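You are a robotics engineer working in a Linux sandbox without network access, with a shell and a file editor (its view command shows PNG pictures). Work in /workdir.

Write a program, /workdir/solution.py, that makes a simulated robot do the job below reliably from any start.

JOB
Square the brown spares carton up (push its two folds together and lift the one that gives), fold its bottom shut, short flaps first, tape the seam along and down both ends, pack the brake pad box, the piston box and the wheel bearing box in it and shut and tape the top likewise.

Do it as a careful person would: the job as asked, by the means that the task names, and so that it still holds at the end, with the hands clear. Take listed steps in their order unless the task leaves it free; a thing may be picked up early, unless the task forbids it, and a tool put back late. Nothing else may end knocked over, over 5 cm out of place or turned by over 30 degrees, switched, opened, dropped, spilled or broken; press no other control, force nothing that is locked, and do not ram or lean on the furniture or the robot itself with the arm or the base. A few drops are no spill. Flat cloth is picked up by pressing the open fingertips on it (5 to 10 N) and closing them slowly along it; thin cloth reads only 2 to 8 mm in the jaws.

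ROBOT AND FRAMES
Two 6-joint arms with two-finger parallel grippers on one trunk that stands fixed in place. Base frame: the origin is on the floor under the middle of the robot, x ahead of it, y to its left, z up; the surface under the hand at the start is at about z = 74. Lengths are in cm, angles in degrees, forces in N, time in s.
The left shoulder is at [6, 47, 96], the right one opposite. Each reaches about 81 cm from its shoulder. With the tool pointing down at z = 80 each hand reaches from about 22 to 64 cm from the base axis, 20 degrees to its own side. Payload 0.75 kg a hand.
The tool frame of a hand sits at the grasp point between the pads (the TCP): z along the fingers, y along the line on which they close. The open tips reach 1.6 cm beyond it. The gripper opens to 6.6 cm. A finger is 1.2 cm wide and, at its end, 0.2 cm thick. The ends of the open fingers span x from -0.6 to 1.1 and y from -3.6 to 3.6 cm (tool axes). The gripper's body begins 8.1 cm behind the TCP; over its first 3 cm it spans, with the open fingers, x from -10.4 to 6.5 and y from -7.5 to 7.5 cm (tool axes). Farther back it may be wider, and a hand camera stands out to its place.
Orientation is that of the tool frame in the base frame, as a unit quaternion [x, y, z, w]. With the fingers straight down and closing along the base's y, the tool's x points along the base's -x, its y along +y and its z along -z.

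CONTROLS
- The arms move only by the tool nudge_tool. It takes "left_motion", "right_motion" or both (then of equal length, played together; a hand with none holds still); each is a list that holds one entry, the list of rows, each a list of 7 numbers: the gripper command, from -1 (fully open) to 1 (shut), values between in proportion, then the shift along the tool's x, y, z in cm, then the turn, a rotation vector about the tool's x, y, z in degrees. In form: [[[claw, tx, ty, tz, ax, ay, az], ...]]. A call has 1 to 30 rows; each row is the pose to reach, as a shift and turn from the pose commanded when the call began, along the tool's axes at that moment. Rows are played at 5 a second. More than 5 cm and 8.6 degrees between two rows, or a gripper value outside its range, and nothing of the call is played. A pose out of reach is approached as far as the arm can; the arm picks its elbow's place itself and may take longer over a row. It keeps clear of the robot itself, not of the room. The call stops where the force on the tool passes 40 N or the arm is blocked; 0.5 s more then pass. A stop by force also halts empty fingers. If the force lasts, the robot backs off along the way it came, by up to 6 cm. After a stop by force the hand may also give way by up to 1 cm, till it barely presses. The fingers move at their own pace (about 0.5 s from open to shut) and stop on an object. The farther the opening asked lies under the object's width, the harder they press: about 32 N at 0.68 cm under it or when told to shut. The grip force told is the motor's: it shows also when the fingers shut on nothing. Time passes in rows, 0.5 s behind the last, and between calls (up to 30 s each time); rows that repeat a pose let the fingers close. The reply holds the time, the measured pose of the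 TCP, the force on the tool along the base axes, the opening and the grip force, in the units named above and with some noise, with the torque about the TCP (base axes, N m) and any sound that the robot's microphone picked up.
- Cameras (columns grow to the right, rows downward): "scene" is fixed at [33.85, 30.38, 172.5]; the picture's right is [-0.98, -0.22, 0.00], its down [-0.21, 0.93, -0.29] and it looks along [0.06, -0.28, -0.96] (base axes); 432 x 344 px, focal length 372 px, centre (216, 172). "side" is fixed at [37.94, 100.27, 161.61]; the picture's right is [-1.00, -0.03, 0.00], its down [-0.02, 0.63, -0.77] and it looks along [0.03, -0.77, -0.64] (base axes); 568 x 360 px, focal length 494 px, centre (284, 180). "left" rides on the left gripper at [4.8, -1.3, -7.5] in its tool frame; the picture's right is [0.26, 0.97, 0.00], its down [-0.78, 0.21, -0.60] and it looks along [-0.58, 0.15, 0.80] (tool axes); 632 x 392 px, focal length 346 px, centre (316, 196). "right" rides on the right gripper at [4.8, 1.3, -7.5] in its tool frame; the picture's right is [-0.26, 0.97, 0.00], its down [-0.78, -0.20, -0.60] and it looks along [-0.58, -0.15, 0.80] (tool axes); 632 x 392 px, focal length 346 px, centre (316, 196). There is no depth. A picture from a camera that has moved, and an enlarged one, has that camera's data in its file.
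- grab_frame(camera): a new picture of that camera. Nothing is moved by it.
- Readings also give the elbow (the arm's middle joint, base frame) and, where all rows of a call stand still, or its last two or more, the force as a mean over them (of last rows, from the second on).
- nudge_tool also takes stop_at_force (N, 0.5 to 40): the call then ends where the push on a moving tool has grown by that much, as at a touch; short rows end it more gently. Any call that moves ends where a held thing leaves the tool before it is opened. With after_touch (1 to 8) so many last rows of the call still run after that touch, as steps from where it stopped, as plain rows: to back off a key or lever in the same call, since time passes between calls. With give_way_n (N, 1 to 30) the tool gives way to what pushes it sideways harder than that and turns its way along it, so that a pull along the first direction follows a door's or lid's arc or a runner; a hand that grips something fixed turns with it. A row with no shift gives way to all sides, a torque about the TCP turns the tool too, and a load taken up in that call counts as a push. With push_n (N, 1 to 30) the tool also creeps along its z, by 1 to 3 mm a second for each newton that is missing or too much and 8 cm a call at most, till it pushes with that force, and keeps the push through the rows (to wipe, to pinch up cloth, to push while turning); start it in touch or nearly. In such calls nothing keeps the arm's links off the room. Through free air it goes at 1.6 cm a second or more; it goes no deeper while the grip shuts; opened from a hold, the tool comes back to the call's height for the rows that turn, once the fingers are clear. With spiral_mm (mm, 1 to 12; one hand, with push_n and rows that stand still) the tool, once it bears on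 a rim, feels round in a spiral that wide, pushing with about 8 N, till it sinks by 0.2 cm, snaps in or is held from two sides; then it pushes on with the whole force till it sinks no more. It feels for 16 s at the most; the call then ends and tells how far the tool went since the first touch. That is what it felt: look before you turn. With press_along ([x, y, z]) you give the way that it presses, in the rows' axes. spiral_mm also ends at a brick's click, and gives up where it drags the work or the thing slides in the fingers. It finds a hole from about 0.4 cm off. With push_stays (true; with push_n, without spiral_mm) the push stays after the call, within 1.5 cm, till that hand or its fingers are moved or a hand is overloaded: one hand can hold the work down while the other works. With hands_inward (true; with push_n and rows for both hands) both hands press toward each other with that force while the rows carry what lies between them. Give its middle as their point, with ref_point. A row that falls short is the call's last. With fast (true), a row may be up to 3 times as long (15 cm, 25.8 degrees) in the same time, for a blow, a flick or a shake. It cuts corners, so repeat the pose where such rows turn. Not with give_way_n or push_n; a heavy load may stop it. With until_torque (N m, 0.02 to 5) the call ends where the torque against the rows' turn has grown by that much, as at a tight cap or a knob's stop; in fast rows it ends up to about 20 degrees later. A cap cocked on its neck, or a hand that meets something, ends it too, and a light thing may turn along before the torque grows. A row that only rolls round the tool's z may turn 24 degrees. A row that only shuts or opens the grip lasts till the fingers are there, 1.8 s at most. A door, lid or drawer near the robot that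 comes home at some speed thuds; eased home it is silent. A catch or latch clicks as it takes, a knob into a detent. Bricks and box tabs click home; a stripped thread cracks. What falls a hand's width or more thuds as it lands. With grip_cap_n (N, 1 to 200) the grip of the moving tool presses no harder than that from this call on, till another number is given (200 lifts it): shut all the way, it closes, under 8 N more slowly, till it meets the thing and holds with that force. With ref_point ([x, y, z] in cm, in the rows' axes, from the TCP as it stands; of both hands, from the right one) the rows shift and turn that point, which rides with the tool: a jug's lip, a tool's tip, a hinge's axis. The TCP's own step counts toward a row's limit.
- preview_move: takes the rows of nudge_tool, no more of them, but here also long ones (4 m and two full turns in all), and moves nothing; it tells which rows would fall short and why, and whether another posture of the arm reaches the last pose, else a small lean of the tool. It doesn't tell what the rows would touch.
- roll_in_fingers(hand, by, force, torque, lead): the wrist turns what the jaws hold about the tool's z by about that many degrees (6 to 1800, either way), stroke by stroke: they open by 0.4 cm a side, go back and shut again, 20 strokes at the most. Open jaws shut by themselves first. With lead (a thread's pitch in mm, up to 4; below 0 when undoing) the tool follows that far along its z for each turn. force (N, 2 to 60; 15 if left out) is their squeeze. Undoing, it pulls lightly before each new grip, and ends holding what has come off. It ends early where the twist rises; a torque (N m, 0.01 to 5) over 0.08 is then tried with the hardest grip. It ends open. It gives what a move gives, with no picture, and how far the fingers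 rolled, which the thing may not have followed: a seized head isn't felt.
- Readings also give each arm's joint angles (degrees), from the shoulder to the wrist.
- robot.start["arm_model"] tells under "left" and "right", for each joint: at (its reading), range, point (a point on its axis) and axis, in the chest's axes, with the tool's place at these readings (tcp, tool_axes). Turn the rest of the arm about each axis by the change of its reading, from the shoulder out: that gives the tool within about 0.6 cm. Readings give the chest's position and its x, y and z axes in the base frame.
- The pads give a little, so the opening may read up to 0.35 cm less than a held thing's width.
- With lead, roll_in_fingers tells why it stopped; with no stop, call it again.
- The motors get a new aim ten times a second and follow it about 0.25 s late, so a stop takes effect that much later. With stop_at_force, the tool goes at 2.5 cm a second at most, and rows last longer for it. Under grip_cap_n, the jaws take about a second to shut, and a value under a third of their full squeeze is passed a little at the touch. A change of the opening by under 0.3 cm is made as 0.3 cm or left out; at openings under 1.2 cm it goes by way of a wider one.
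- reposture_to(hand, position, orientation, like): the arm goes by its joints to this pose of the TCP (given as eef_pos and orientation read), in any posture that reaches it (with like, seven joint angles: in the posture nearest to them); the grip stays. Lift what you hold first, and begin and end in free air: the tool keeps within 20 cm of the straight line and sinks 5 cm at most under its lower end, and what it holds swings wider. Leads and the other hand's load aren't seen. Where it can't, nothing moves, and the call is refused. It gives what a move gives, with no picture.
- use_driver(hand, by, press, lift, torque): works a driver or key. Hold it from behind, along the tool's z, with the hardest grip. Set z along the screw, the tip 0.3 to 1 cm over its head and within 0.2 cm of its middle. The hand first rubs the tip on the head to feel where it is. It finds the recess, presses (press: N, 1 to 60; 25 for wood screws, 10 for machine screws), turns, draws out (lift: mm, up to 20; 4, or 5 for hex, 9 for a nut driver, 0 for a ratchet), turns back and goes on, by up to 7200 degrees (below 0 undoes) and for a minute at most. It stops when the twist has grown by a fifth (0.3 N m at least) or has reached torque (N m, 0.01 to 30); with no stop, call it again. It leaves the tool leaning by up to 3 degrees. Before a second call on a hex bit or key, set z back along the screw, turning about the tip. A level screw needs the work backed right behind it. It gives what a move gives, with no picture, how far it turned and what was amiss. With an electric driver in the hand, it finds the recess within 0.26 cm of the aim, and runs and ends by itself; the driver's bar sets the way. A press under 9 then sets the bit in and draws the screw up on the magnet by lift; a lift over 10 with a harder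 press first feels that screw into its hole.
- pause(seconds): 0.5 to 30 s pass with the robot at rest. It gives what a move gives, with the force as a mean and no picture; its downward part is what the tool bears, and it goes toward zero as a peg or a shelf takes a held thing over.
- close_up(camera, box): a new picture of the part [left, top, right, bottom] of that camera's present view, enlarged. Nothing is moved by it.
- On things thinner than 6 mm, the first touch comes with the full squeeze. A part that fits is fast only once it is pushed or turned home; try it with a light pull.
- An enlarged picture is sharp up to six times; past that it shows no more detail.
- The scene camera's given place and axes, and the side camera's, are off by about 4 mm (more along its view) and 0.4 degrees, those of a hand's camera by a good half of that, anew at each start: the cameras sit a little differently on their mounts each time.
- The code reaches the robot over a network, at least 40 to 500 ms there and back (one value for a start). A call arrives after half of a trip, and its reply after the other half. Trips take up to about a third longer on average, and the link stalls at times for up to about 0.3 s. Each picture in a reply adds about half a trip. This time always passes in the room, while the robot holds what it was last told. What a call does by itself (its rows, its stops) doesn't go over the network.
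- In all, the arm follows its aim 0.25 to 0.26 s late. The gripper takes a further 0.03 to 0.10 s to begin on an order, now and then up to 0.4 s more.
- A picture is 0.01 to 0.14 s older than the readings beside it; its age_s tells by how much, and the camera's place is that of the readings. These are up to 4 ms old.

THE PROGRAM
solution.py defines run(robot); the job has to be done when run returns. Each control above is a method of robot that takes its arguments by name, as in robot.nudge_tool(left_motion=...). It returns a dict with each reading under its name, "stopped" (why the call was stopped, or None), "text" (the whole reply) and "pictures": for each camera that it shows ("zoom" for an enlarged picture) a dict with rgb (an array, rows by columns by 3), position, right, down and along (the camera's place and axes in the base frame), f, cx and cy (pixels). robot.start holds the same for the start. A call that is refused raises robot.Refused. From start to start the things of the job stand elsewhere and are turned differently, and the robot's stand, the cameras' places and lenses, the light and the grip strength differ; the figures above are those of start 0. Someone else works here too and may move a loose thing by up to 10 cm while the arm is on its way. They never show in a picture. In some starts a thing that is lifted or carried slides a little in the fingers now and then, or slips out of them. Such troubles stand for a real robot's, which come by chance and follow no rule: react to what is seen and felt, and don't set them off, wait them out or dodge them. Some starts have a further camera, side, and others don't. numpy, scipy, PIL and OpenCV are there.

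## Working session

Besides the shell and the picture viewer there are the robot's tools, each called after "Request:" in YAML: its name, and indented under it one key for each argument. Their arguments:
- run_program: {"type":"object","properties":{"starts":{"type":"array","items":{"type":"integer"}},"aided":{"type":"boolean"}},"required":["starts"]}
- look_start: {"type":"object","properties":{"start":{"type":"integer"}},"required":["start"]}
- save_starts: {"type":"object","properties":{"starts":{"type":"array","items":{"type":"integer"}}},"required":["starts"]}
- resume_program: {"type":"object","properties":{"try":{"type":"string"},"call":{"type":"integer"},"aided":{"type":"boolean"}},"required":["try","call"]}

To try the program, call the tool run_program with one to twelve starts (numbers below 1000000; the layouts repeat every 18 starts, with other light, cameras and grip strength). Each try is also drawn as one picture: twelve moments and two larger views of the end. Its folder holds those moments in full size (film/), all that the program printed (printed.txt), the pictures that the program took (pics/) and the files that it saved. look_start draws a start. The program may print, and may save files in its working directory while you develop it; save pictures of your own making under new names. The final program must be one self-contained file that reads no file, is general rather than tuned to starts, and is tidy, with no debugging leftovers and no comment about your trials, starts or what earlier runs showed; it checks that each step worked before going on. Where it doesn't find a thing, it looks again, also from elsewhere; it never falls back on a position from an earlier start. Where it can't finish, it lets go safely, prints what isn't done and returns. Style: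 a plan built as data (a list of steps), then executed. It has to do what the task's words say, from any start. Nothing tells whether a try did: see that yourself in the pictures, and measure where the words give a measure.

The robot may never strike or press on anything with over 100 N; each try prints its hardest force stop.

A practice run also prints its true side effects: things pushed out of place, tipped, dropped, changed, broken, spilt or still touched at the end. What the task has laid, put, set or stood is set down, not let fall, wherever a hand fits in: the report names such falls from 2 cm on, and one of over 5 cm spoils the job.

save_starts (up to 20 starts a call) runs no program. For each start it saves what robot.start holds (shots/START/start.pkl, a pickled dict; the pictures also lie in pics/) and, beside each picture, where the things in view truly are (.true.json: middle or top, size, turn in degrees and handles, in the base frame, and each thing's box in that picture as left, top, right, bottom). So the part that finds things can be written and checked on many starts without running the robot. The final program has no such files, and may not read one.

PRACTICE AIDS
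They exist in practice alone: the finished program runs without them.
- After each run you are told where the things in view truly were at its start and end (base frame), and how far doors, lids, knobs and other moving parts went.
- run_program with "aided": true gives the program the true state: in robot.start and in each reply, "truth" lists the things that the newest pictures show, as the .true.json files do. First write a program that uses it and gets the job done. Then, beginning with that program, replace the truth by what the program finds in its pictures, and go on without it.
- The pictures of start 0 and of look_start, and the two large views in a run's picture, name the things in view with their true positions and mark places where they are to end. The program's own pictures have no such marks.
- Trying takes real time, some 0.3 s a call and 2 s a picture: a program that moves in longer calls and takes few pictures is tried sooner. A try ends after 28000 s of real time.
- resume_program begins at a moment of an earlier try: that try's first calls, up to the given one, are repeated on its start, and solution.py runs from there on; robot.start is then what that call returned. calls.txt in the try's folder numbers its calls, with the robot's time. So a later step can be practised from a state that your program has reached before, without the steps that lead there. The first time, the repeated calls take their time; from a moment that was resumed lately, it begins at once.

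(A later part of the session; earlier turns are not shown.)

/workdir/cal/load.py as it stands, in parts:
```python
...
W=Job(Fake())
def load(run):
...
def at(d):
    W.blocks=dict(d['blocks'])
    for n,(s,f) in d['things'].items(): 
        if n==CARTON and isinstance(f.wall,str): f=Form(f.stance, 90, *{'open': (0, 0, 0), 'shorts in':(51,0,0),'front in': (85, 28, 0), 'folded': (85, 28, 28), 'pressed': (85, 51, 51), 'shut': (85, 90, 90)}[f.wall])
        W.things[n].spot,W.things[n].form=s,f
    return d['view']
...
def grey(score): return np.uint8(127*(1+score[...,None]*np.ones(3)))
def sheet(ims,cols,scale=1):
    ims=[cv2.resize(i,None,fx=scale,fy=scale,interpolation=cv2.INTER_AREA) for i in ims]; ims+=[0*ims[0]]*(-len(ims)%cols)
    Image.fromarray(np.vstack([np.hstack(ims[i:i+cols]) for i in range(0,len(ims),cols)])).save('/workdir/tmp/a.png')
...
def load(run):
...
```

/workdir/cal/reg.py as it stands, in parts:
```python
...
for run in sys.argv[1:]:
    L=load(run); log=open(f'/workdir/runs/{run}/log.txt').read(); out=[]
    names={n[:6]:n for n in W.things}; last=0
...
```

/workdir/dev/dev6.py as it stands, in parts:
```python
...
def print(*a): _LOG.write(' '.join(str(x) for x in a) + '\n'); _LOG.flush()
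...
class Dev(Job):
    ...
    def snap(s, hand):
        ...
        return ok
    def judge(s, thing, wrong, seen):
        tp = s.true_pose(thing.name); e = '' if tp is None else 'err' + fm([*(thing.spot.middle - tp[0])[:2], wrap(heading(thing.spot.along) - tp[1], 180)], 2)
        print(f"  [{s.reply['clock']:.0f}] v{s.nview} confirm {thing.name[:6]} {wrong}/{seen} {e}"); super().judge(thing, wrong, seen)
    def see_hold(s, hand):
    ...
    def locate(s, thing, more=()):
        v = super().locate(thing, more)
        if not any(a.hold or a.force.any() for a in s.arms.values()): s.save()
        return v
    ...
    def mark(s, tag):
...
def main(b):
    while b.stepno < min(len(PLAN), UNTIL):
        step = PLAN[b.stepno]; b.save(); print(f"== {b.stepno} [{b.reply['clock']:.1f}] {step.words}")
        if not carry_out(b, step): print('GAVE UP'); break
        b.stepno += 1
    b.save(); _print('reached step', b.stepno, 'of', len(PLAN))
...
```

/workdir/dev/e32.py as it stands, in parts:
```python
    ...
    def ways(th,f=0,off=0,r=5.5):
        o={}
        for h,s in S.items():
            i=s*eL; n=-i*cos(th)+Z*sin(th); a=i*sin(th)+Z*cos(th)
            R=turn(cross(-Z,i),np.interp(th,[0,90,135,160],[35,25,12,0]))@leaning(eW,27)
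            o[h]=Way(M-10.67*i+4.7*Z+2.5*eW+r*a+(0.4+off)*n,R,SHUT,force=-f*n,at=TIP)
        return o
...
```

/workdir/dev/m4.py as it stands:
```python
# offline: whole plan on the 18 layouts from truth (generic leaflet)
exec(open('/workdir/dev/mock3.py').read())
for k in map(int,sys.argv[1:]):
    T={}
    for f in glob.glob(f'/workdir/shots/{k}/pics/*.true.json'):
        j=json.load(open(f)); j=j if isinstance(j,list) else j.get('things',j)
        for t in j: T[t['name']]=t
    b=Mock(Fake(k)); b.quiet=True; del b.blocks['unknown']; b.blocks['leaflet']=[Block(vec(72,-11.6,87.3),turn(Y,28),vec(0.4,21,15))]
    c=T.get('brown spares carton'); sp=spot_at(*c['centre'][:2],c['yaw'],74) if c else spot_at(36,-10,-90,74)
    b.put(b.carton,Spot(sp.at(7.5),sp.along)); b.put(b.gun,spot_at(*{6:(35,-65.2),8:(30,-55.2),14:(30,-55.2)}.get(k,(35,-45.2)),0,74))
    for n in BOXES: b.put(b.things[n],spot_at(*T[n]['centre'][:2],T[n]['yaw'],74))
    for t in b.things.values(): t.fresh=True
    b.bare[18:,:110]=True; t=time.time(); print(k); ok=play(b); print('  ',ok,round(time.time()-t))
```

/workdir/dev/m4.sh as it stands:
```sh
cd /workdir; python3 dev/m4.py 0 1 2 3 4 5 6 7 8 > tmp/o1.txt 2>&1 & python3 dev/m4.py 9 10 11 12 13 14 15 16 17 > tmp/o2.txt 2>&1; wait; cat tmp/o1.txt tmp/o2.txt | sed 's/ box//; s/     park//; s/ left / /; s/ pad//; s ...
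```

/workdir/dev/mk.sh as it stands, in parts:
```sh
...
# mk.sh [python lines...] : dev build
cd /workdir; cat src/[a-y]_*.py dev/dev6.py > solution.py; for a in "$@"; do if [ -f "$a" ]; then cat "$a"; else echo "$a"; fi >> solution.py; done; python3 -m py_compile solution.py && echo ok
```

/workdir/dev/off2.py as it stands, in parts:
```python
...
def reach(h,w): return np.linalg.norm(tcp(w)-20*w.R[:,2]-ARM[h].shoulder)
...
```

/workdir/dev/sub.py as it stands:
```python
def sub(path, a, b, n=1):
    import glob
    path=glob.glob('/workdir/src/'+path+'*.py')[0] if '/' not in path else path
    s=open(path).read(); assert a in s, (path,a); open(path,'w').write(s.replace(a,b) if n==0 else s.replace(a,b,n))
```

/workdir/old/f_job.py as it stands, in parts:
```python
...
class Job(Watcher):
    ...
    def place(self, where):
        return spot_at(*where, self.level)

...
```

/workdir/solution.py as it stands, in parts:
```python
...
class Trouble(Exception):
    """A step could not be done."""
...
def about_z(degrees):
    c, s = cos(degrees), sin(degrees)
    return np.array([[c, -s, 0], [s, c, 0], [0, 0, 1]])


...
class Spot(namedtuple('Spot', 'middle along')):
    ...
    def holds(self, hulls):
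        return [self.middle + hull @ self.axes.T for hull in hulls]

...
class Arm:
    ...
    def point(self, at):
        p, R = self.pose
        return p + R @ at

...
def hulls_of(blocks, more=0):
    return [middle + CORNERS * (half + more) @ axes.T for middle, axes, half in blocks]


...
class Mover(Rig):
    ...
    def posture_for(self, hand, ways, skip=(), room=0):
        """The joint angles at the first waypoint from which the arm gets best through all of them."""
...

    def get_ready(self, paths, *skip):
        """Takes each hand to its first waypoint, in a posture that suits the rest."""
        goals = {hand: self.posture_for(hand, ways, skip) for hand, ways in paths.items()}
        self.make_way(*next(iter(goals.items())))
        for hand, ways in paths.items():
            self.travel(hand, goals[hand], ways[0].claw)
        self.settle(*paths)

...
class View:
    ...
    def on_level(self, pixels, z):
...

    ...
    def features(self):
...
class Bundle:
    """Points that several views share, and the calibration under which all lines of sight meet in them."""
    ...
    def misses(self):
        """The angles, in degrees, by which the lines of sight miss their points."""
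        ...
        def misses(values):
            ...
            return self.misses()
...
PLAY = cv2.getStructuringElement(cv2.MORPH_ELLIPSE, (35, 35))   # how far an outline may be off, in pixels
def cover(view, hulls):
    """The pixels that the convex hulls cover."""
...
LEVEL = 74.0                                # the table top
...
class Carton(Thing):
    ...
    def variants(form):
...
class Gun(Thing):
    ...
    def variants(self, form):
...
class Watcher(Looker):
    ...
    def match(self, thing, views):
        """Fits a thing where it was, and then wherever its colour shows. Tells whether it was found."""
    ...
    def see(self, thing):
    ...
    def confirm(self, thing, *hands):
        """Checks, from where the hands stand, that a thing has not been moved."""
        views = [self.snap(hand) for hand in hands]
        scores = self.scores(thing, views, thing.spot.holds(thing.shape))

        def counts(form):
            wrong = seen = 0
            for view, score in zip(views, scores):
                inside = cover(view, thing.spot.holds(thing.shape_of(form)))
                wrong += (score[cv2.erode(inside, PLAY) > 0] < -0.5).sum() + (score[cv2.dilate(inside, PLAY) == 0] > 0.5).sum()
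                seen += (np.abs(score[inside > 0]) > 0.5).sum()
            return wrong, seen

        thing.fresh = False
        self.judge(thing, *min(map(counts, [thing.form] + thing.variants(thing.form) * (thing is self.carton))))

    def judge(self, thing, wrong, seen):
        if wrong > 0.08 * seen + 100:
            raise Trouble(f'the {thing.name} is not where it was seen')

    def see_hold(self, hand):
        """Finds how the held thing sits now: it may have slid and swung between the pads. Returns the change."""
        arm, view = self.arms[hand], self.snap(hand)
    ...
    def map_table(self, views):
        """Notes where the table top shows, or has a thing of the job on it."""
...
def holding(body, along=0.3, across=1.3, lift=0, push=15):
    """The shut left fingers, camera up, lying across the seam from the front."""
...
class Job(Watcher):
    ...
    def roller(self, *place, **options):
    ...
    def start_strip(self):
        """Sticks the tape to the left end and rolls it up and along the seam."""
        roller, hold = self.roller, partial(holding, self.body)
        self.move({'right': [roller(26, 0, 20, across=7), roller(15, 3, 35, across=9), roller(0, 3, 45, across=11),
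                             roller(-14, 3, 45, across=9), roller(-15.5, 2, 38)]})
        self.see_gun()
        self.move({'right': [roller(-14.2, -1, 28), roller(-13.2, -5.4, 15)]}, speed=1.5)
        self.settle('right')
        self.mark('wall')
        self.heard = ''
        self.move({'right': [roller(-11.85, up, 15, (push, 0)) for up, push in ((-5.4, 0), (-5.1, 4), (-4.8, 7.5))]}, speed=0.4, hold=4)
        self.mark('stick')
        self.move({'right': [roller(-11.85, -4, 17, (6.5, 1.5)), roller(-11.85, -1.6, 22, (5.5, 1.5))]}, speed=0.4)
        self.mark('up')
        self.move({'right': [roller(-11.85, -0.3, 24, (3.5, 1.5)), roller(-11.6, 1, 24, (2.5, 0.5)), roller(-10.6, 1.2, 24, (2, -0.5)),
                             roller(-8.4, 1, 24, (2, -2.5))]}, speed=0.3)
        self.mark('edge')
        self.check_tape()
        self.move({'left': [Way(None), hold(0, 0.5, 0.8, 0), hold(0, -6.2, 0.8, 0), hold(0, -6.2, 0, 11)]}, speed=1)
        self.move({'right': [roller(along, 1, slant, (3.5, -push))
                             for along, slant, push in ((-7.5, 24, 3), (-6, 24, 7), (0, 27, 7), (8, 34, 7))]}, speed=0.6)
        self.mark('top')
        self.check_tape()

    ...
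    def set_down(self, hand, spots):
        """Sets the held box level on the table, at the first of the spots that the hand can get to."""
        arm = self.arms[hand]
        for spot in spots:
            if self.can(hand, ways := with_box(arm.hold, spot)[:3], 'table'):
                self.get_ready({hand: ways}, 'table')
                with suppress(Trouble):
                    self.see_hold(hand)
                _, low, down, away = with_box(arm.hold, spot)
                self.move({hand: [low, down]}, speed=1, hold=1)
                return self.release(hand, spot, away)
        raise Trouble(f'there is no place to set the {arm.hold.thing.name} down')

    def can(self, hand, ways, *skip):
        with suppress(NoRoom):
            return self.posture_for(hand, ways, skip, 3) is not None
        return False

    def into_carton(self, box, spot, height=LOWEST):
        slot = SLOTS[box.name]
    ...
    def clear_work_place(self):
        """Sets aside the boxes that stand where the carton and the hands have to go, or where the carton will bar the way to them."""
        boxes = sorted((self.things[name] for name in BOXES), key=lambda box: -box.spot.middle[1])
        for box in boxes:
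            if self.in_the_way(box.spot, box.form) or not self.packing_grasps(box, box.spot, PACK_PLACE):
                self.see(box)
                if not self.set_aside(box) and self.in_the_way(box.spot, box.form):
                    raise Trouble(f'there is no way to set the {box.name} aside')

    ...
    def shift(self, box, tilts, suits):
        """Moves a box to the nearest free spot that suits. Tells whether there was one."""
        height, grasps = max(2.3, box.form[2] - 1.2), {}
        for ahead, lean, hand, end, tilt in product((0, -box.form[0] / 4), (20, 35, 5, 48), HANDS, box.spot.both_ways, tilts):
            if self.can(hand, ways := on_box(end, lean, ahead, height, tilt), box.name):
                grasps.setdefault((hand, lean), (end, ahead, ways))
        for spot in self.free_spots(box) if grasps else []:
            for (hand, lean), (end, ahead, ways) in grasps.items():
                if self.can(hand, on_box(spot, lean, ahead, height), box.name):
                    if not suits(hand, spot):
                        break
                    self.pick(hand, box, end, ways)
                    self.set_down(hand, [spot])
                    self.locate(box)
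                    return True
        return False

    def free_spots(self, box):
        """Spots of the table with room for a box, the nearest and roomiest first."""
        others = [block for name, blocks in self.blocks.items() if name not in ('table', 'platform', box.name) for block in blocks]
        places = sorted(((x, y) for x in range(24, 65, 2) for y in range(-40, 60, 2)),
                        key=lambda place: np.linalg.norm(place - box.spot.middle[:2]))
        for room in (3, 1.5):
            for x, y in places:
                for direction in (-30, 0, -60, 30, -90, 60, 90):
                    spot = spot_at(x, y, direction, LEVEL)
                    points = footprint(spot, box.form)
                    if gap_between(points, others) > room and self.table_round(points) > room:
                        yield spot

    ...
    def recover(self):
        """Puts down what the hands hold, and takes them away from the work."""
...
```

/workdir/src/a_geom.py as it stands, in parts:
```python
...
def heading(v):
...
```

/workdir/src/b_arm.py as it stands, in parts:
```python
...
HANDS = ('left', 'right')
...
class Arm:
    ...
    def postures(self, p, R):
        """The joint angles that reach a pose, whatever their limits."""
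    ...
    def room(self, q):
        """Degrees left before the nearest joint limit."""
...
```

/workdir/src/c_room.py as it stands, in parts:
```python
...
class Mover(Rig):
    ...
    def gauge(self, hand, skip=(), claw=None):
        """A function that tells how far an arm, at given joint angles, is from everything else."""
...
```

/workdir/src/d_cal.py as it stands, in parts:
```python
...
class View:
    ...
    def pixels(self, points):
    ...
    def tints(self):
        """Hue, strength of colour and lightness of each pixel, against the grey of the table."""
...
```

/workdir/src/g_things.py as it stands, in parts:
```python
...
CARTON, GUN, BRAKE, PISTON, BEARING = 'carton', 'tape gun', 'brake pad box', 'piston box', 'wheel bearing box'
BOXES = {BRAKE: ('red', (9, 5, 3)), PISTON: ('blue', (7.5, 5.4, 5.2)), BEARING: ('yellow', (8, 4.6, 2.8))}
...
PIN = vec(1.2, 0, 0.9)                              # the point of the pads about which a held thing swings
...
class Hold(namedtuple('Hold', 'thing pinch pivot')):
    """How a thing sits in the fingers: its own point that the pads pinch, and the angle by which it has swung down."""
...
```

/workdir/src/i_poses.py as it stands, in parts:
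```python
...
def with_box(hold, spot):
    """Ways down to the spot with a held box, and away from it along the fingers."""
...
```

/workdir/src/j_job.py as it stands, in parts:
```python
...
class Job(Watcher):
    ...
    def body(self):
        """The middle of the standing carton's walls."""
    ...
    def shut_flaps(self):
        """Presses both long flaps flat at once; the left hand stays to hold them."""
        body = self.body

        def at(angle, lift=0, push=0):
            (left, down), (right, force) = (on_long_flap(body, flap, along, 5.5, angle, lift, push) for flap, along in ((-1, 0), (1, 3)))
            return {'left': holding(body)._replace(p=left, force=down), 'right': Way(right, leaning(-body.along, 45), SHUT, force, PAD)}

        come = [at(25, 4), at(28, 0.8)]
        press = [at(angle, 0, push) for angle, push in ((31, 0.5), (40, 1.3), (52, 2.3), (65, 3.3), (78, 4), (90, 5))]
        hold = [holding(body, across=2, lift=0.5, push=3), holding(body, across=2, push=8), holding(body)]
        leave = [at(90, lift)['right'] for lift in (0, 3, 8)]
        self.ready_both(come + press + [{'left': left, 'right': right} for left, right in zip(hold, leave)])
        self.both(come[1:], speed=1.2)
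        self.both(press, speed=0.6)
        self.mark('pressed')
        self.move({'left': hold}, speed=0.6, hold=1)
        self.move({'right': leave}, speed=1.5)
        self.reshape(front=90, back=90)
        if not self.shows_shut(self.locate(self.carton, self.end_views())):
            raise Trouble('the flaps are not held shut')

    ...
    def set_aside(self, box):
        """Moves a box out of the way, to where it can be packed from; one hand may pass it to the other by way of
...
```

```bash
cd /workdir && sed -n '/== 8/,/== 9/p' runs/120_start37/log.txt | cut -c1-150; sed -n '/== 5/,/tape False/p' runs/120_start45/log.txt | grep -v "ok \|rule\|confirm" | cut -c1-170;  sed -n '/== 5/,/tape False/p' runs/120_start47/log.txt | grep "wall\|stick\|up \|edge\|hold\|tape F" | cut -c1-170; cat > tmp/s.py <<'E'
exec(open('/workdir/cal/load.py').read())
for run in ('120_start45','120_start46'):
    L=load(run); d=L[max(L)]; print(run,[(n,d['truth'][n]['centre'],d['truth'][n]['seen']) for n in BOXES],d['t'])
E
python3 tmp/s.py
```

```text
== 8 [892.9] pack the piston box
  [899] v84 confirm piston 1114/18639 err(-0.34 -0.42 5.99)
Trouble at "pack the piston box": the fingers have not closed on the piston box
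  [920] v86 ok carton (90 0 0 0) (40.8 0.5 -90.3) err(0.22 0.29 0.74) mis 0.041 firm 1662 next (90 0 28 0) 35 W(90) b(90 90 90 90) t(1 2 0 1)
  [923] v88 ok carton (90 0 0 0) (40.8 0.5 -90.2) err(0.22 0.32 0.81) mis 0.040 firm 1673 next (90 0 28 0) 70 W(90) b(90 90 90 90) t(1 2 0 1)
  [933] v89 ok piston  (53.9 21.8 -7.0) err(0.24 0.30 0.04) mis 0.002 firm 89
  [937] v90 confirm piston 0/18520 err(0.24 0.30 0.04)
  [954] v91 hold piston (0.0 -0.1 -0.2 0.4 0.0) mis 0.000 w 5.26 err(-0.1 0.4 -0.0)
  [978] v93 ok carton (90 0 0 0) (40.8 0.5 -90.3) err(0.25 0.32 0.72) mis 0.041 firm 1774 next (90 0 28 0) 30 W(90) b(90 90 90 90) t(1 2 0 1)
== 9 [978.3] pack the wheel bearing box
== 5 [591.6] tape its bottom
  [662.6] pressed  C(40.2 -16.1 86.6) y-101 W(90) b(90 90 90 90) t(0 0 1 1) |l e(0.2 -0.0 0.5) F(0 -1 10) |r e(0.3 0.0 0.2) F(2 0 13)
  [676.9] shut C(40.2 -16.1 86.6) y-101 W(90) b(90 90 90 90) t(0 0 1 0) |l e(-1.1 -0.7 0.4) F(1 -7 23)
  [691] v64 hold tape g (0.1 -0.3 11.6 -0.1 0.0) mis 0.023 w 2.18 err(0.0 -0.2 -0.3) piv 106.6 true 107.2
  [701] v65 hold tape g (0.3 0.2 0.4 0.9 0.2) mis 0.025 w 2.18 err(0.2 -0.1 -0.5) piv 107.0 true 106.5
  [706.0] wall roller(-13.0 0.7 -5.8) slant 14 C(40.2 -16.1 86.6) y-101 W(90) b(90 90 90 90) t(0 0 2 0) |l e(-1.2 -0.7 0.4) F(-1 -4 22) |r e(-0.0 -0.1 0.1) F(-5 -4 -7)
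  [712.0] stick roller(-12.0 0.2 -5.7) slant 15 C(40.1 -16.1 86.6) y-101 W(90) b(90 90 90 90) t(0 0 2 0) |l e(-1.2 -0.7 0.4) F(0 -4 22) |r e(-0.0 0.2 -0.2) F(-4 1 -10)
   >> 716.7 ['heard=rip, rip']
  [716.7] up roller(-12.1 0.8 -1.9) slant 23 C(40.1 -16.1 86.6) y-101 W(90) b(90 90 90 90) t(0 0 2 0) |l e(-1.2 -0.7 0.4) F(0 -3 22) |r e(0.4 -0.5 0.3) F(7 11 0)
   >> 725.6 ['heard=rip, rip']
  [725.6] edge roller(-8.5 0.6 0.9) slant 24 C(40.1 -16.1 86.6) y-101 W(90) b(90 90 90 90) t(0 0 2 0) |l e(-1.2 -0.7 0.4) F(0 -4 22) |r e(0.6 -0.0 0.7) F(4 5 5)
   >> 736.0 ['heard=rip, rip, rip, rip']
   >> 739.3 ['heard=rip, rip']
  [739.3] top roller(7.9 0.1 0.9) slant 34 C(40.7 -16.2 86.6) y-101 W(90) b(90 90 90 90) t(0 0 -3 4) |l e(0.6 0.2 0.4) F(-2 4 21) |r e(0.5 -0.2 0.5) F(2 2 11)
   >> 749.4 ['heard=rip']
  [753.1] off roller(13.9 -0.3 -2.9) slant 50 C(41.0 -16.3 86.6) y-101 W(90) b(90 90 90 90) t(0 0 -5 6) |l e(0.4 -0.0 0.4) F(-2 3 27) |r e(-0.1 -0.1 -0.3) F(1 0 -2)
   >> 759.9 ['heard=rip']
  [759.9] over roller(12.0 -0.6 -2.7) slant 52 C(41.0 -16.3 86.6) y-101 W(90) b(90 90 90 90) t(0 0 -5 7) |l e(0.5 -0.0 0.4) F(-1 2 27) |r e(-0.3 -0.6 -0.8) F(0 -8 -2)
   >> 762.4 ['heard=rip']
  [762.4] down54 roller(11.9 -0.6 -5.3) slant 52 C(41.0 -16.3 86.6) y-101 W(90) b(90 90 90 90) t(0 0 -5 7) |l e(0.5 -0.0 0.4) F(-1 2 27) |r e(-0.0 -0.6 -0.6) F(-2 -9 -1)
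  [764.8] down50 roller(11.9 -0.3 -6.1) slant 48 C(41.0 -16.3 86.6) y-101 W(90) b(90 90 90 90) t(0 0 -5 7) |l e(0.5 -0.0 0.4) F(-2 2 27) |r e(0.1 -0.6 -0.4) F(-1 -8 -6)
  [767.2] down44 roller(11.9 -0.2 -6.1) slant 43 C(41.0 -16.3 86.6) y-101 W(90) b(90 90 90 90) t(0 0 -5 7) |l e(0.5 -0.0 0.4) F(-2 2 27) |r e(0.1 -0.7 -0.4) F(-1 -8 -7)
   >> 769.6 ['heard=snap']
  [769.6] down38 roller(12.1 -0.4 -6.0) slant 37 C(41.0 -16.3 86.6) y-101 W(90) b(90 90 90 90) t(0 0 -6 7) |l e(0.5 0.0 0.3) F(0 1 26) |r e(0.2 -0.8 -0.2) F(-4 -10 -2)
  [781] v66 hold tape g (-0.5 -0.4 10.3 0.5 0.1) mis 0.012 w 2.18 err(-0.2 -0.2 -0.3) piv 117.4 true 118.0
  tape False (2.55 0.97 1.95)
  [552] v61 hold tape g (-0.2 0.1 -17.2 -0.2 0.1) mis 0.087 w 2.17 err(0.1 0.1 -0.4) piv 77.8 true 78.1
  [555] v62 hold tape g (0.4 -0.0 0.7 -0.4 0.0) mis 0.013 w 2.18 err(0.0 0.0 -0.7) piv 96.4 true 96.4
  [558] v63 hold tape g (0.2 0.1 3.7 0.4 0.0) mis 0.009 w 2.17 err(-0.1 0.0 -0.8) piv 111.7 true 113.5
  [568] v64 hold tape g (0.2 0.1 0.6 0.3 0.1) mis 0.019 w 2.17 err(0.4 0.0 -0.5) piv 112.2 true 113.6
  [573.4] wall roller(-13.7 0.0 -5.7) slant 16 C(40.5 -16.2 86.6) y-100 W(90) b(90 90 90 90) t(0 0 0 0) |l e(-1.1 -0.9 0.7) F(0 -4 25) |r e(0.0 -0.0 0.0) F(7 10 -1)
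  [579.1] stick roller(-12.1 0.0 -5.6) slant 15 C(40.4 -16.2 86.6) y-100 W(90) b(90 90 90 90) t(0 0 1 0) |l e(-1.1 -0.9 0.7) F(-1 -3 25) |r e(-0.4 0.5 -0.2) F(-3 3 -10)
  [583.4] up roller(-12.0 0.4 -1.9) slant 23 C(40.4 -16.2 86.6) y-100 W(90) b(90 90 90 90) t(0 0 1 0) |l e(-1.1 -0.8 0.7) F(-1 -3 25) |r e(-0.0 -0.1 0.3) F(6 13 -1)
  [591.9] edge roller(-8.5 0.6 0.9) slant 25 C(40.4 -16.2 86.6) y-100 W(90) b(90 90 90 90) t(0 0 1 0) |l e(-1.1 -0.8 0.7) F(0 -3 25) |r e(0.4 -0.2 0.5) F(4 5 6)
  [642] v65 hold tape g (-0.3 -0.1 6.1 0.9 0.1) mis 0.000 w 2.17 err(-0.0 -0.0 -0.7) piv 118.4 true 119.5
  tape False (2.32 1.04 2.18)
120_start45 [('brake pad box', [41.8, -12.0, 76.2], 1702.9), ('piston box', [41.0, -20.9, 77.3], 1702.9), ('wheel bearing box', [42.0, -12.1, 79.1], 1658.6)] 1702.9
120_start46 [('brake pad box', [41.6, -12.5, 76.2], 1403.0), ('piston box', [40.5, -21.2, 77.3], 1403.0), ('wheel bearing box', [41.9, -12.3, 79.1], 1258.3)] 1403.0
```

```bash
cd /workdir && cat > tmp/s.py <<'E'
exec(open('/workdir/cal/load.py').read())
import re
ims=[]
for run in ('120_start45','120_start47'):
    L=load(run); log=open(f'/workdir/runs/{run}/log.txt').read(); i=log.index('tape False'); n=int(re.findall(r' v(\d+) ',log[:i])[-1]); print(log[:i].split('\n')[-4:])
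    for k in range(n-3,n+1):
        if L[k]['tag']=='end_views' and L[k]['view'].arm.name=='left':
            v=at(L[k+1 if k+1 in L else k]); v=L[k]['view']; at(L[n+1]); body=W.body; im=v.rgb.copy()
            for up in (4.3,2.5,0.6):
                for a in (-3.4,3.4,-1.7,-0.9,0.9,1.7): cv2.circle(im,tuple(np.int32(v.pixels(body.at(-10.9,a,up)))),1,(0,255,0),-1)
            c=np.int32(v.pixels(body.at(-10.9,0,2))); x0,y0=np.clip(c-(130,90),0,(372,212))
            ims+=[im[y0:y0+180,x0:x0+260],grey(np.clip(v.tints[1]*5-1,-1,1))[y0:y0+180,x0:x0+260]]
sheet(ims,4,1.25)
E
python3 tmp/s.py
```

```text
['  [824] v70 ok carton (90 85 90 90) (40.4 -16.2 -101.5) err(-0.32 0.00 -0.50) mis 0.013 firm 2579 next (90 85 51 90) -992 W(90) b(90 90 90 90) t(0 0 -1 2)', "  rule out {'back': 28} 2661", "  rule out {'back': 51} 1053", '  ']
['  [674] v69 ok carton (90 85 90 90) (40.2 -16.4 -99.2) err(-0.44 -0.16 0.75) mis 0.013 firm 2293 next (90 85 90 51) -952 W(90) b(90 90 90 90) t(0 0 -1 2)', "  rule out {'back': 28} 2989", "  rule out {'back': 51} 955", '  ']
```

View /workdir/tmp/a.png

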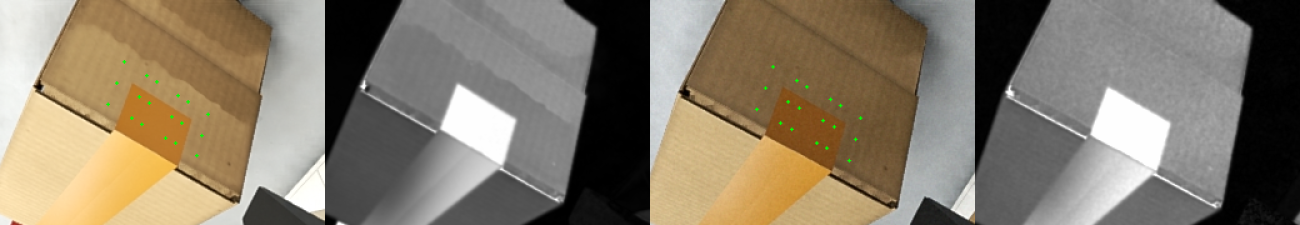

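```bash
cd /workdir && python3 - <<'E'
import re,glob
rows=[]
for f in sorted(glob.glob('runs/11[89]_*/log.txt')+glob.glob('runs/120_*/log.txt')):
    t=open(f).read()
    for m in re.finditer(r'wall roller\((\S+) \S+ (\S+)\).*?\n(.*?)stick roller\((\S+) (\S+) (\S+)\) slant (\d+).*?\|r e\((.*?)\) F\((.*?)\)\n(.*?)up roller\((\S+) (\S+) (\S+)\).*?\|r e\((.*?)\) F\((.*?)\).*?tape (True|False) \(\S+ (\S+)',t,re.S):
        rows.append((float(m[4]),f.split('/')[1][:11].replace('start',''),m[1],m[6],m[7],m[8],m[9],m[3].count('rip'),m[10].count('rip'),m[11],m[15],m[16],m[17]))
rows.sort()
print(len(rows))
for r in rows[:22]+rows[-5:]: print(*r,sep=' | ')
import collections; print(collections.Counter(r[0] for r in rows))
E
```

```text
66
-12.2 | 119_36 | -13.0 | -5.0 | 16 | -0.3 0.1 -0.3 | -3 3 -7 | 0 | 2 | -12.1 | 6 12 -3 | False | 1.39
-12.1 | 118_23 | -13.1 | -5.1 | 16 | -0.1 0.4 -0.2 | -1 3 -7 | 1 | 2 | -12.0 | 4 11 -4 | True | 1.90
-12.1 | 118_26 | -13.2 | -5.6 | 15 | -0.3 0.3 -0.2 | -4 1 -10 | 0 | 2 | -12.0 | 6 11 0 | True | 2.15
-12.1 | 118_27 | -12.9 | -5.0 | 15 | -0.1 0.4 -0.1 | -3 2 -10 | 1 | 2 | -12.1 | 6 11 -2 | True | 1.89
-12.1 | 118_32 | -13.8 | -4.9 | 15 | 0.1 0.4 -0.1 | -3 1 -10 | 1 | 2 | -12.1 | 7 12 0 | True | 2.11
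-12.1 | 119_35 | -13.3 | -5.0 | 15 | -0.1 0.5 -0.1 | -2 4 -7 | 1 | 2 | -12.1 | 7 12 0 | True | 2.03
-12.1 | 119_36 | -13.3 | -5.3 | 16 | -0.2 0.3 -0.3 | -4 1 -10 | 0 | 2 | -12.1 | 7 12 0 | True | 1.91
-12.1 | 120_37 | -13.4 | -5.3 | 15 | -0.3 0.5 -0.1 | -4 1 -10 | 1 | 2 | -12.0 | 7 12 0 | True | 1.93
-12.1 | 120_38 | -13.1 | -5.2 | 15 | -0.2 0.4 -0.1 | -3 2 -10 | 1 | 2 | -11.9 | 8 12 1 | True | 1.96
-12.1 | 120_38 | -13.3 | -4.9 | 16 | -0.1 0.5 -0.1 | -1 4 -7 | 1 | 2 | -12.1 | 6 12 -2 | True | 2.08
-12.1 | 120_42 | -13.5 | -5.5 | 16 | -0.3 0.6 -0.3 | -3 2 -10 | 1 | 2 | -12.0 | 6 13 0 | True | 1.75
-12.1 | 120_43 | -13.3 | -5.4 | 15 | 0.0 0.2 -0.1 | -4 1 -10 | 1 | 2 | -12.0 | 6 12 0 | True | 2.00
-12.1 | 120_47 | -13.7 | -5.5 | 15 | -0.5 0.5 -0.3 | -2 4 -8 | 1 | 2 | -11.9 | 7 11 -3 | True | 1.89
-12.1 | 120_47 | -13.7 | -5.6 | 15 | -0.4 0.5 -0.2 | -3 3 -10 | 0 | 2 | -12.0 | 6 13 -1 | False | 1.04
-12.1 | 120_48 | -13.2 | -5.4 | 15 | -0.0 0.3 -0.3 | -3 1 -9 | 1 | 2 | -11.9 | 6 11 0 | True | 1.92
-12.1 | 120_48 | -13.3 | -5.4 | 16 | -0.2 0.1 -0.3 | -2 4 -9 | 0 | 2 | -12.1 | 6 11 -1 | True | 2.12
-12.0 | 118_18 | -13.4 | -4.8 | 15 | -0.3 0.6 -0.4 | -2 3 -8 | 1 | 2 | -12.1 | 6 11 -2 | True | 2.07
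-12.0 | 118_19 | -13.0 | -5.7 | 15 | -0.1 0.4 -0.3 | -2 2 -9 | 0 | 1 | -12.1 | 6 12 -1 | False | 0.00
-12.0 | 118_21 | -12.3 | -5.6 | 15 | -0.1 0.3 -0.3 | -2 4 -7 | 1 | 2 | -12.2 | 5 9 -2 | True | 1.90
-12.0 | 118_21 | -13.4 | -5.3 | 15 | 0.0 0.3 -0.1 | -3 2 -10 | 1 | 2 | -12.1 | 8 13 -1 | True | 1.97
-12.0 | 118_22 | -13.2 | -4.8 | 15 | -0.1 0.6 -0.1 | -2 4 -8 | 1 | 2 | -12.1 | 5 11 -3 | True | 1.98
-12.0 | 118_23 | -13.2 | -5.0 | 15 | -0.1 0.5 -0.3 | -1 3 -9 | 1 | 2 | -12.1 | 6 12 0 | True | 1.86
-11.9 | 120_46 | -13.5 | -5.2 | 15 | -0.2 0.5 -0.2 | -2 3 -9 | 1 | 2 | -11.9 | 6 12 0 | True | 1.89
-11.8 | 118_20 | -13.3 | -4.9 | 15 | 0.0 0.5 -0.2 | -1 4 -7 | 1 | 2 | -11.9 | 4 12 -3 | False | 2.11
-11.8 | 119_20 | -13.5 | -5.2 | 15 | -0.2 0.4 -0.3 | -2 4 -8 | 0 | 2 | -12.0 | 7 12 0 | True | 1.98
-11.8 | 120_40 | -13.3 | -5.0 | 14 | -0.3 0.4 0.0 | -3 3 -7 | 1 | 2 | -12.1 | 6 11 -2 | True | 2.04
-11.8 | 120_42 | -13.3 | -5.2 | 15 | -0.4 0.7 -0.2 | 0 6 -6 | 1 | 2 | -12.0 | 6 12 -3 | True | 1.84
Counter({-12.0: 29, -11.9: 17, -12.1: 15, -11.8: 4, -12.2: 1})
```

```bash
cd /workdir && grep "piston" runs/120_start37/log.txt | cut -c1-150; cat > tmp/s.py <<'E'
exec(open('/workdir/cal/load.py').read())
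L=load('120_start37'); last=None
for n,d in L.items():
    t=d['truth'].get(PISTON); c=(t['centre'],t['yaw']) if t else None
    if c!=last: print(n,d['t'],d['tag'],c,t and t['seen']); last=c
L=load('120_start39'); print([ (n,d['tag'],d['t']) for n,d in L.items() if 24<n<30])
d=L[26]; at(d); W.blocks.pop('unknown',None)
for h in HANDS: W.arms[h]=[e['view'].arm for n,e in L.items() if n<=26 and e['view'].arm.name==h][-1]
box=W.things[BEARING]
def pick(hand,box,end,ways):
    p,R=ways[1].p,ways[1].R; W.arms[hand].hold=Hold(box,(p+R@PIN-end.middle)@end.axes*(1,0,1),heading((-R[2,2],-R[2,0]))); del W.blocks[box.name]
def sd(hand,spots):
    spot=spots[0]; arm=W.arms[hand]; ways=with_box(arm.hold,spot)[:3]; print(hand,spot,arm.hold[1:])
    for q in arm.postures(ways[2].p-ways[2].R@PIN,ways[2].R): print(q,arm.room(q),{k:round(W.gauge(hand,[n for n in W.blocks if n!=k]+list(HANDS))(q),1) for k in W.blocks})
    raise SystemExit
W.pick=pick; W.set_down=sd; W.set_aside(box)
E
python3 tmp/s.py
```

```text
  [119] v19 ok piston  (46.6 15.3 55.1) err(0.16 0.29 0.10) mis 0.004 firm 267
  [165] v23 confirm piston 20041/24016 err(-1.94 -7.11 0.10)
Trouble at "square the carton up": the piston box is not where it was seen
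  [185] v26 ok piston  (48.6 22.6 54.7) err(0.08 0.23 -0.25) mis 0.000 firm 119
  [191] v27 confirm piston 0/24081 err(0.08 0.23 -0.25)
  [202] v28 hold piston (-0.3 -0.1 -0.0 -0.2 -0.0) mis 0.000 w 5.26 err(-0.3 0.3 -0.0)
  [213] v29 ok piston  (51.9 24.0 -1.0) err(0.16 0.28 -0.01) mis 0.000 firm 108
== 8 [892.9] pack the piston box
  [899] v84 confirm piston 1114/18639 err(-0.34 -0.42 5.99)
Trouble at "pack the piston box": the fingers have not closed on the piston box
  [933] v89 ok piston  (53.9 21.8 -7.0) err(0.24 0.30 0.04) mis 0.002 firm 89
  [937] v90 confirm piston 0/18520 err(0.24 0.30 0.04)
  [954] v91 hold piston (0.0 -0.1 -0.2 0.4 0.0) mis 0.000 w 5.26 err(-0.1 0.4 -0.0)
15 96.2 survey ([46.4, 15.0, 76.6], -125.0) 96.2
23 165.3 confirm ([48.5, 22.4, 76.6], -125.0) 165.3
28 202.3 see_hold ([52.0, 23.6, 81.6], 180.0) 202.3
29 213.0 locate ([51.7, 23.7, 76.6], 179.0) 213.0
36 309.4 locate ([52.2, 24.4, 76.6], 173.0) 309.4
85 918.0 locate ([53.7, 21.5, 76.6], 173.0) 918.0
91 954.4 see_hold ([42.5, -4.5, 95.4], 136.0) 954.4
92 971.8 locate ([42.7, -4.3, 77.4], 137.0) 971.8
103 1078.8 locate ([42.9, -4.3, 77.3], 137.0) 1078.8
111 1193.0 locate ([42.8, -4.3, 77.3], 137.0) 1193.0
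116 1250.0 locate ([40.8, -20.6, 77.3], 127.0) 1250.0
120 1289.3 end_views ([40.8, -20.9, 77.3], 127.0) 1289.3
121 1293.8 locate ([40.8, -20.8, 77.3], 127.0) 1293.8
122 1298.8 confirm ([40.8, -20.8, 77.3], 126.0) 1298.8
[(25, 'locate', 170.4), (26, 'confirm', 177.3), (27, 'see_hold', 190.5), (28, 'locate', 200.3), (29, 'locate', 202.4)]
left Spot(middle=array([62., 14., 74.]), along=array([ 0.5 , -0.87,  0.  ])) (array([-0.82, -0.  ,  1.04]), 20.0)
[ 27.18  67.03  36.66  12.37  59.89 -37.5 ] 3.0522620453685505 {'table': np.float64(-1.3), 'platform': np.float64(19.5), 'leaflet': np.float64(2.8), 'carton': np.float64(12.9), 'tape gun': np.float64(60.3), 'piston box': np.float64(0.8), 'brake pad box': np.float64(19.8)}
[  27.18   67.03   36.66 -167.63  -59.89  142.5 ] 3.0522620453685505 {'table': np.float64(-1.3), 'platform': np.float64(19.5), 'leaflet': np.float64(2.8), 'carton': np.float64(12.9), 'tape gun': np.float64(60.3), 'piston box': np.float64(0.8), 'brake pad box': np.float64(19.8)}
```

```bash
cd /workdir && cat > tmp/e.py <<'E'
import sys; sys.path.insert(0,'dev')
from sub import sub
sub('j_','''    def can(self, hand, ways, *skip):
        with suppress(NoRoom):
            return self.posture_for(hand, ways, skip, 3) is not None
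        return False

''','')
sub('c_','''    def get_ready(self, paths, *skip):''','''    def can(self, hand, ways, *skip, room=3):
        with suppress(NoRoom):
            return self.posture_for(hand, ways, skip, room) is not None
        return False

    def get_ready(self, paths, *skip):''')
sub('j_',"with_box(arm.hold, spot)[:3], 'table'):","with_box(arm.hold, spot)[:3], 'table', room=0):")
sub('j_','''        """Spots of the table with room for a box, the nearest and roomiest first."""''','''        """Spots of the table with room for a box, the roomy and near ones first, in an order that differs from try to try."""''')
sub('j_',"key=lambda place: np.linalg.norm(place - box.spot.middle[:2]))","key=lambda place: np.linalg.norm(place - box.spot.middle[:2]) + 2 * self.dice.random())")
sub('j_','''            return
        self.see(box)
        if not self.packing_grasps''','''            return
        self.locate(box)
        if not self.packing_grasps''')
sub('j_',"roller(-13.2, -5.4, 15)","roller(-13.2, -6.2, 14)")
sub('j_',"[roller(-11.85, up, 15, (push, 0)) for up, push in ((-5.4, 0), (-5.1, 4), (-4.8, 7.5))]","[roller(-11.85, up, 14, (push, 0)) for up, push in ((-6.2, 0), (-5.9, 4), (-5.5, 7.5))]")
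sub('h_','''        views = [self.snap(hand) for hand in hands]
        scores = self.scores(thing, views, thing.spot.holds(thing.shape))
''','''        thing.fresh = False
        wrong, seen = self.dissent(thing, [self.snap(hand) for hand in hands])
        if wrong > 0.08 * seen + 100:
            raise Trouble(f'the {thing.name} is not where it was seen')

    def dissent(self, thing, views):
        """How many pixels speak plainly against the thing's place, and how many show anything of that place."""
        scores = self.scores(thing, views, thing.spot.holds(thing.shape))
''')
sub('h_','''        thing.fresh = False
        self.judge(thing, *min(map(counts, [thing.form] + thing.variants(thing.form) * (thing is self.carton))))

    def judge(self, thing, wrong, seen):
        if wrong > 0.08 * seen + 100:
            raise Trouble(f'the {thing.name} is not where it was seen')
''','''        return min(map(counts, [thing.form] + thing.variants(thing.form) * (thing is self.carton)))
''')
sub('dev/dev6.py','''    def judge(s, thing, wrong, seen):
''','''    def dissent(s, thing, views):
        wrong, seen = super().dissent(thing, views)
''')
sub('dev/dev6.py','''{wrong}/{seen} {e}"); super().judge(thing, wrong, seen)''','''{wrong}/{seen} {e}"); return wrong, seen''')
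sub('dev/dev6.py',"print('GAVE UP'); break","print('GAVE UP'); b.recover(); break")
E
python3 tmp/e.py; cat > dev/final.sh <<'E'
#!/bin/bash
# the final program: src without the dev hooks
cd /workdir; cat src/*.py | grep -v 'self\.mark(\|self\.last_' > solution.py; python3 -m py_compile solution.py && python3 -m pyflakes solution.py 2>/dev/null; wc solution.py; awk 'length>130' solution.py | wc -l
E
bash dev/m4.sh | grep -c True; bash dev/final.sh; (timeout 400 python3 dev/m6.py 200 236 > tmp/o1.txt 2>&1 & timeout 400 python3 dev/m6.py 236 272 > tmp/o2.txt 2>&1; wait); cat tmp/o1.txt tmp/o2.txt
```

```text
18
 1794 11227 93221 solution.py
17
done
done
```

```bash
cd /workdir && awk 'length>128 {print FILENAME": "FNR": "length": "$0}' src/*.py | grep -v "self.last_" | cut -c1-175
```

```text
src/d_cal.py: 90: 133:         spots, _, twin = np.unique(np.vstack([np.c_[[k] * len(view.features[0]), view.features[0]] for k, view in enumerate(views)]),
src/d_cal.py: 101: 142:         self.gather = coo_matrix((self.trust, (self.point, np.arange(kept.sum()))), (kept.sum() and self.point.max() + 1, kept.sum())).tocsr()
src/f_look.py: 4: 139: FINGER_HULLS = vec([(x, y, z) for z, xs, ys in ((1.8, (-0.1, 1.2), (-0.1, 0.4)), (-4.6, (-2.9, 2.6), (0.3, 2.3))) for x in xs for y in ys],
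src/g_things.py: 7: 129: FLAT, SQUARE = 2, 68                                # the angle between the walls: of the flat carton, and the least that will do
src/g_things.py: 50: 131:             walls.append(vec(*[fold + up * Z + face * out for fold in (start, end) for up in (-foot, half) for face in (0, 0.35)]))
src/g_things.py: 53: 134:                                for edge in (start + 0.1 * along, end - 0.1 * along) for reach in (0, 7.5) for face in (-0.17, 0.17)]))
src/g_things.py: 62: 136:         changes = [dict.fromkeys(flaps, angle) for flaps in (['front'], ['back'], ['front', 'back']) for angle in (0, CREASED, PRESSED)]
src/h_find.py: 34: 130:             score[(score > 0) & (view.hidden | view.backdrop | cover(view, others) > cv2.dilate(cover(view, expected), PLAY))] = 0
src/h_find.py: 49: 129:             yield from sorted(((*(view.on_level(patch[None], LEVEL + middle[2])[0] - about_z(direction) @ middle)[:2], direction)
src/h_find.py: 50: 132:                                for view, score in zip(views, scores) for patch in patches(score) for direction in thing.directions),
src/h_find.py: 165: 132:             plain = np.uint8(plain) | cover(view, [hull for name in self.things for hull in hulls_of(self.blocks.get(name, []), 1)])
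src/j_job.py: 62: 133:         """Slides the lying carton over the table, pressed flat: with both hands, or with the right where the left does not reach."""
src/j_job.py: 67: 137:                     *[at(start.toward(goal, share), 0, pull - 8 * Z) for share in np.linspace(0.05, 1, 6)], at(goal), at(goal, 5 + high)]
src/j_job.py: 162: 134:         for flaps, crease in (('shorts', self.crease_shorts), ('front', partial(self.crease, -1)), ('back', partial(self.crease, 1))):
src/j_job.py: 208: 137:             (left, down), (right, force) = (on_long_flap(body, flap, along, 5.5, angle, lift, push) for flap, along in ((-1, 0), (1, 3)))
src/j_job.py: 209: 136:             return {'left': holding(body)._replace(p=left, force=down), 'right': Way(right, leaning(-body.along, 45), SHUT, force, PAD)}
src/j_job.py: 309: 136:         self.move({'right': [roller(-11.85, up, 14, (push, 0)) for up, push in ((-6.2, 0), (-5.9, 4), (-5.5, 7.5))]}, speed=0.4, hold=4)
src/j_job.py: 313: 135:         self.move({'right': [roller(-11.85, -0.3, 24, (3.5, 1.5)), roller(-11.6, 1, 24, (2.5, 0.5)), roller(-10.6, 1.2, 24, (2, -0.5)),
src/j_job.py: 424: 134:         """Sets aside the boxes that stand where the carton and the hands have to go, or where the carton will bar the way to them."""
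src/j_job.py: 463: 131:         others = [block for name, blocks in self.blocks.items() if name not in ('table', 'platform', box.name) for block in blocks]
```

```bash
cd /workdir && cat > tmp/e.py <<'E'
import sys; sys.path.insert(0,'dev')
from sub import sub
sub('d_','''        spots, _, twin = np.unique(np.vstack([np.c_[[k] * len(view.features[0]), view.features[0]] for k, view in enumerate(views)]),
                                   axis=0, return_index=True, return_inverse=True)
''','''        spots = np.vstack([np.c_[[k] * len(view.features[0]), view.features[0]] for k, view in enumerate(views)])
        spots, twin = np.unique(spots, axis=0, return_inverse=True)
''')
sub('d_','''        self.gather = coo_matrix((self.trust, (self.point, np.arange(kept.sum()))), (kept.sum() and self.point.max() + 1, kept.sum())).tocsr()
''','''        size = kept.sum() and self.point.max() + 1, kept.sum()
        self.gather = coo_matrix((self.trust, (self.point, np.arange(kept.sum()))), size).tocsr()
''')
sub('f_','''(-4.6, (-2.9, 2.6), (0.3, 2.3))) for x in xs for y in ys],''','''(-4.6, (-2.9, 2.6), (0.3, 2.3)))
                    for x in xs for y in ys],''')
sub('g_',"# the angle between the walls: of the flat carton, and the least that will do","# angles between the walls: when flat, and the least that will do")
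sub('g_',"face * out for fold in (start, end) for up","face * out\n                               for fold in (start, end) for up")
sub('g_',"0.1 * along) for reach in (0, 7.5) for face","0.1 * along)\n                               for reach in (0, 7.5) for face")
sub('g_',"['front', 'back']) for angle in","['front', 'back'])\n                   for angle in")
sub('h_','''            score[(score > 0) & (view.hidden | view.backdrop | cover(view, others) > cv2.dilate(cover(view, expected), PLAY))] = 0
''','''            foreign = view.hidden | view.backdrop | cover(view, others)
            score[(score > 0) & (foreign > cv2.dilate(cover(view, expected), PLAY))] = 0
''')
sub('h_','''            yield from sorted(((*(view.on_level(patch[None], LEVEL + middle[2])[0] - about_z(direction) @ middle)[:2], direction)
                               for view, score in zip(views, scores) for patch in patches(score) for direction in thing.directions),
                              key=''','''            places = [view.on_level(patch[None], LEVEL + middle[2])[0]
                      for view, score in zip(views, scores) for patch in patches(score)]
            yield from sorted(((*(place - about_z(angle) @ middle)[:2], angle) for place in places for angle in thing.directions),
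                              key=''')
sub('h_','''            plain = np.uint8(plain) | cover(view, [hull for name in self.things for hull in hulls_of(self.blocks.get(name, []), 1)])
''','''            plain = np.uint8(plain) | cover(view, things)
''')
sub('h_','''a thing of the job on it."""
''','''a thing of the job on it."""
        things = [hull for name in self.things for hull in hulls_of(self.blocks.get(name, []), 1)]
''')
sub('j_',"pressed flat: with both hands, or with the right where the left does not reach.","pressed flat. The left hand helps where it reaches.")
sub('j_',"for share in np.linspace(0.05, 1, 6)], at(goal), at","for share in np.linspace(0.05, 1, 6)],\n                    at(goal), at")
sub('j_',"""        for flaps, crease in (('shorts', self.crease_shorts), ('front', partial(self.crease, -1)), ('back', partial(self.crease, 1))):
""","""        creases = {'shorts': self.crease_shorts, 'front': partial(self.crease, -1), 'back': partial(self.crease, 1)}
        for flaps, crease in creases.items():
""")
sub('j_',"""lift, push) for flap, along in ((-1, 0), (1, 3)))
            return {'left': holding(body)._replace(p=left, force=down), 'right'""","""lift, push)
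                                            for flap, along in ((-1, 0), (1, 3)))
            return {'left': holding(body)._replace(p=left, force=down),
                    'right'""")
sub('j_',"(-5.5, 7.5))]}, speed=0.4, hold=4)","(-5.5, 7.5))]},\n                  speed=0.4, hold=4)")
sub('j_',"""roller(-11.6, 1, 24, (2.5, 0.5)), roller(-10.6, 1.2, 24, (2, -0.5)),
                             roller(-8.4""","""roller(-11.6, 1, 24, (2.5, 0.5)),
                             roller(-10.6, 1.2, 24, (2, -0.5)), roller(-8.4""")
sub('j_',"that stand where the carton and the hands have to go, or where the carton will bar the way to them.","that are in the way of the work, or that could not be packed from where they stand.")
sub('j_',"box.name) for block in blocks]","box.name)\n                  for block in blocks]")
sub('j_',"# N; more after a try in which the fold did not give","# N; raised when the fold does not give")
sub('j_',"in an order that differs from try to try.","in a slightly random order.")
E
python3 tmp/e.py; bash dev/m4.sh | grep -c True; python3 - <<'E'
exec(open('/workdir/cal/load.py').read())
L=load('120_start38'); ks=sorted(L)[:5]; at(L[ks[-1]]); vs=[L[k]['view'] for k in ks]
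for t in W.things.values(): t.spot=None
print([W.match(t,vs) for t in W.things.values()]); W.map_table(vs); b=Bundle(vs); print(b.gather.shape, np.median(np.linalg.norm(b.misses(),axis=1)))
E
bash dev/final.sh; cp -r src old/src_121; tail -45 solution.py
```

```text
18
[True, True, True, True, True]
(36, 72) 0.03555223128796431
 1808 11227 93452 solution.py
0
        p, R = arm.pose_of(arm.aim)
        shifts = [3 * unit(shift) for shift in (-R[:, 2], Z, *(Z + about_z(angle) @ X * 2 for angle in range(0, 360, 45)))]
        ends = [(q, shift) for shift in shifts if (q := arm.nearest(p + shift, R, arm.aim)) is not None and arm.room(q) > 2]
        if ends and self.gauge(hand)(arm.aim) < 2:
            self.move({hand: [Way(p + max(ends, key=lambda end: min(3, clearance(end[0])))[1])]}, speed=1)

# --------------------------------------------------------------------------- the plan
Step = namedtuple('Step', 'words action')
PLAN = [Step('calibrate the arms', Job.calibrate),
        Step('find the things', Job.survey),
        Step('square the carton up', Job.square),
        Step('stand it bottom up', Job.stand_up),
        Step('fold its bottom shut', Job.fold),
        Step('tape its bottom', Job.tape),
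        Step('turn it over', Job.turn_over),
        *[Step(f'pack the {name}', partial(Job.pack, name=name)) for name in BOXES],
        Step('fold its top shut', Job.fold),
        Step('tape its top', Job.tape),
        Step('take the hands away', Job.withdraw)]
TRIES = 8


def carry_out(job, step):
    """Tells whether the step worked; after a trouble the hands let go safely and try anew."""
    for attempt in range(TRIES):
        try:
            if attempt:
                job.recover()
            step.action(job)
            return True
        except (Trouble, job.robot.Refused) as trouble:
            print(f'Trouble at "{step.words}": {trouble}')
    return False


def run(robot):
    job = Job(robot)
    for number, step in enumerate(PLAN):
        if not carry_out(job, step):
            for action in (job.recover, job.withdraw):
                with suppress(Trouble, robot.Refused):
                    action()
            print('Not done:', '; '.join(step.words for step in PLAN[number:]))
            return
    print('The job is done.')
```

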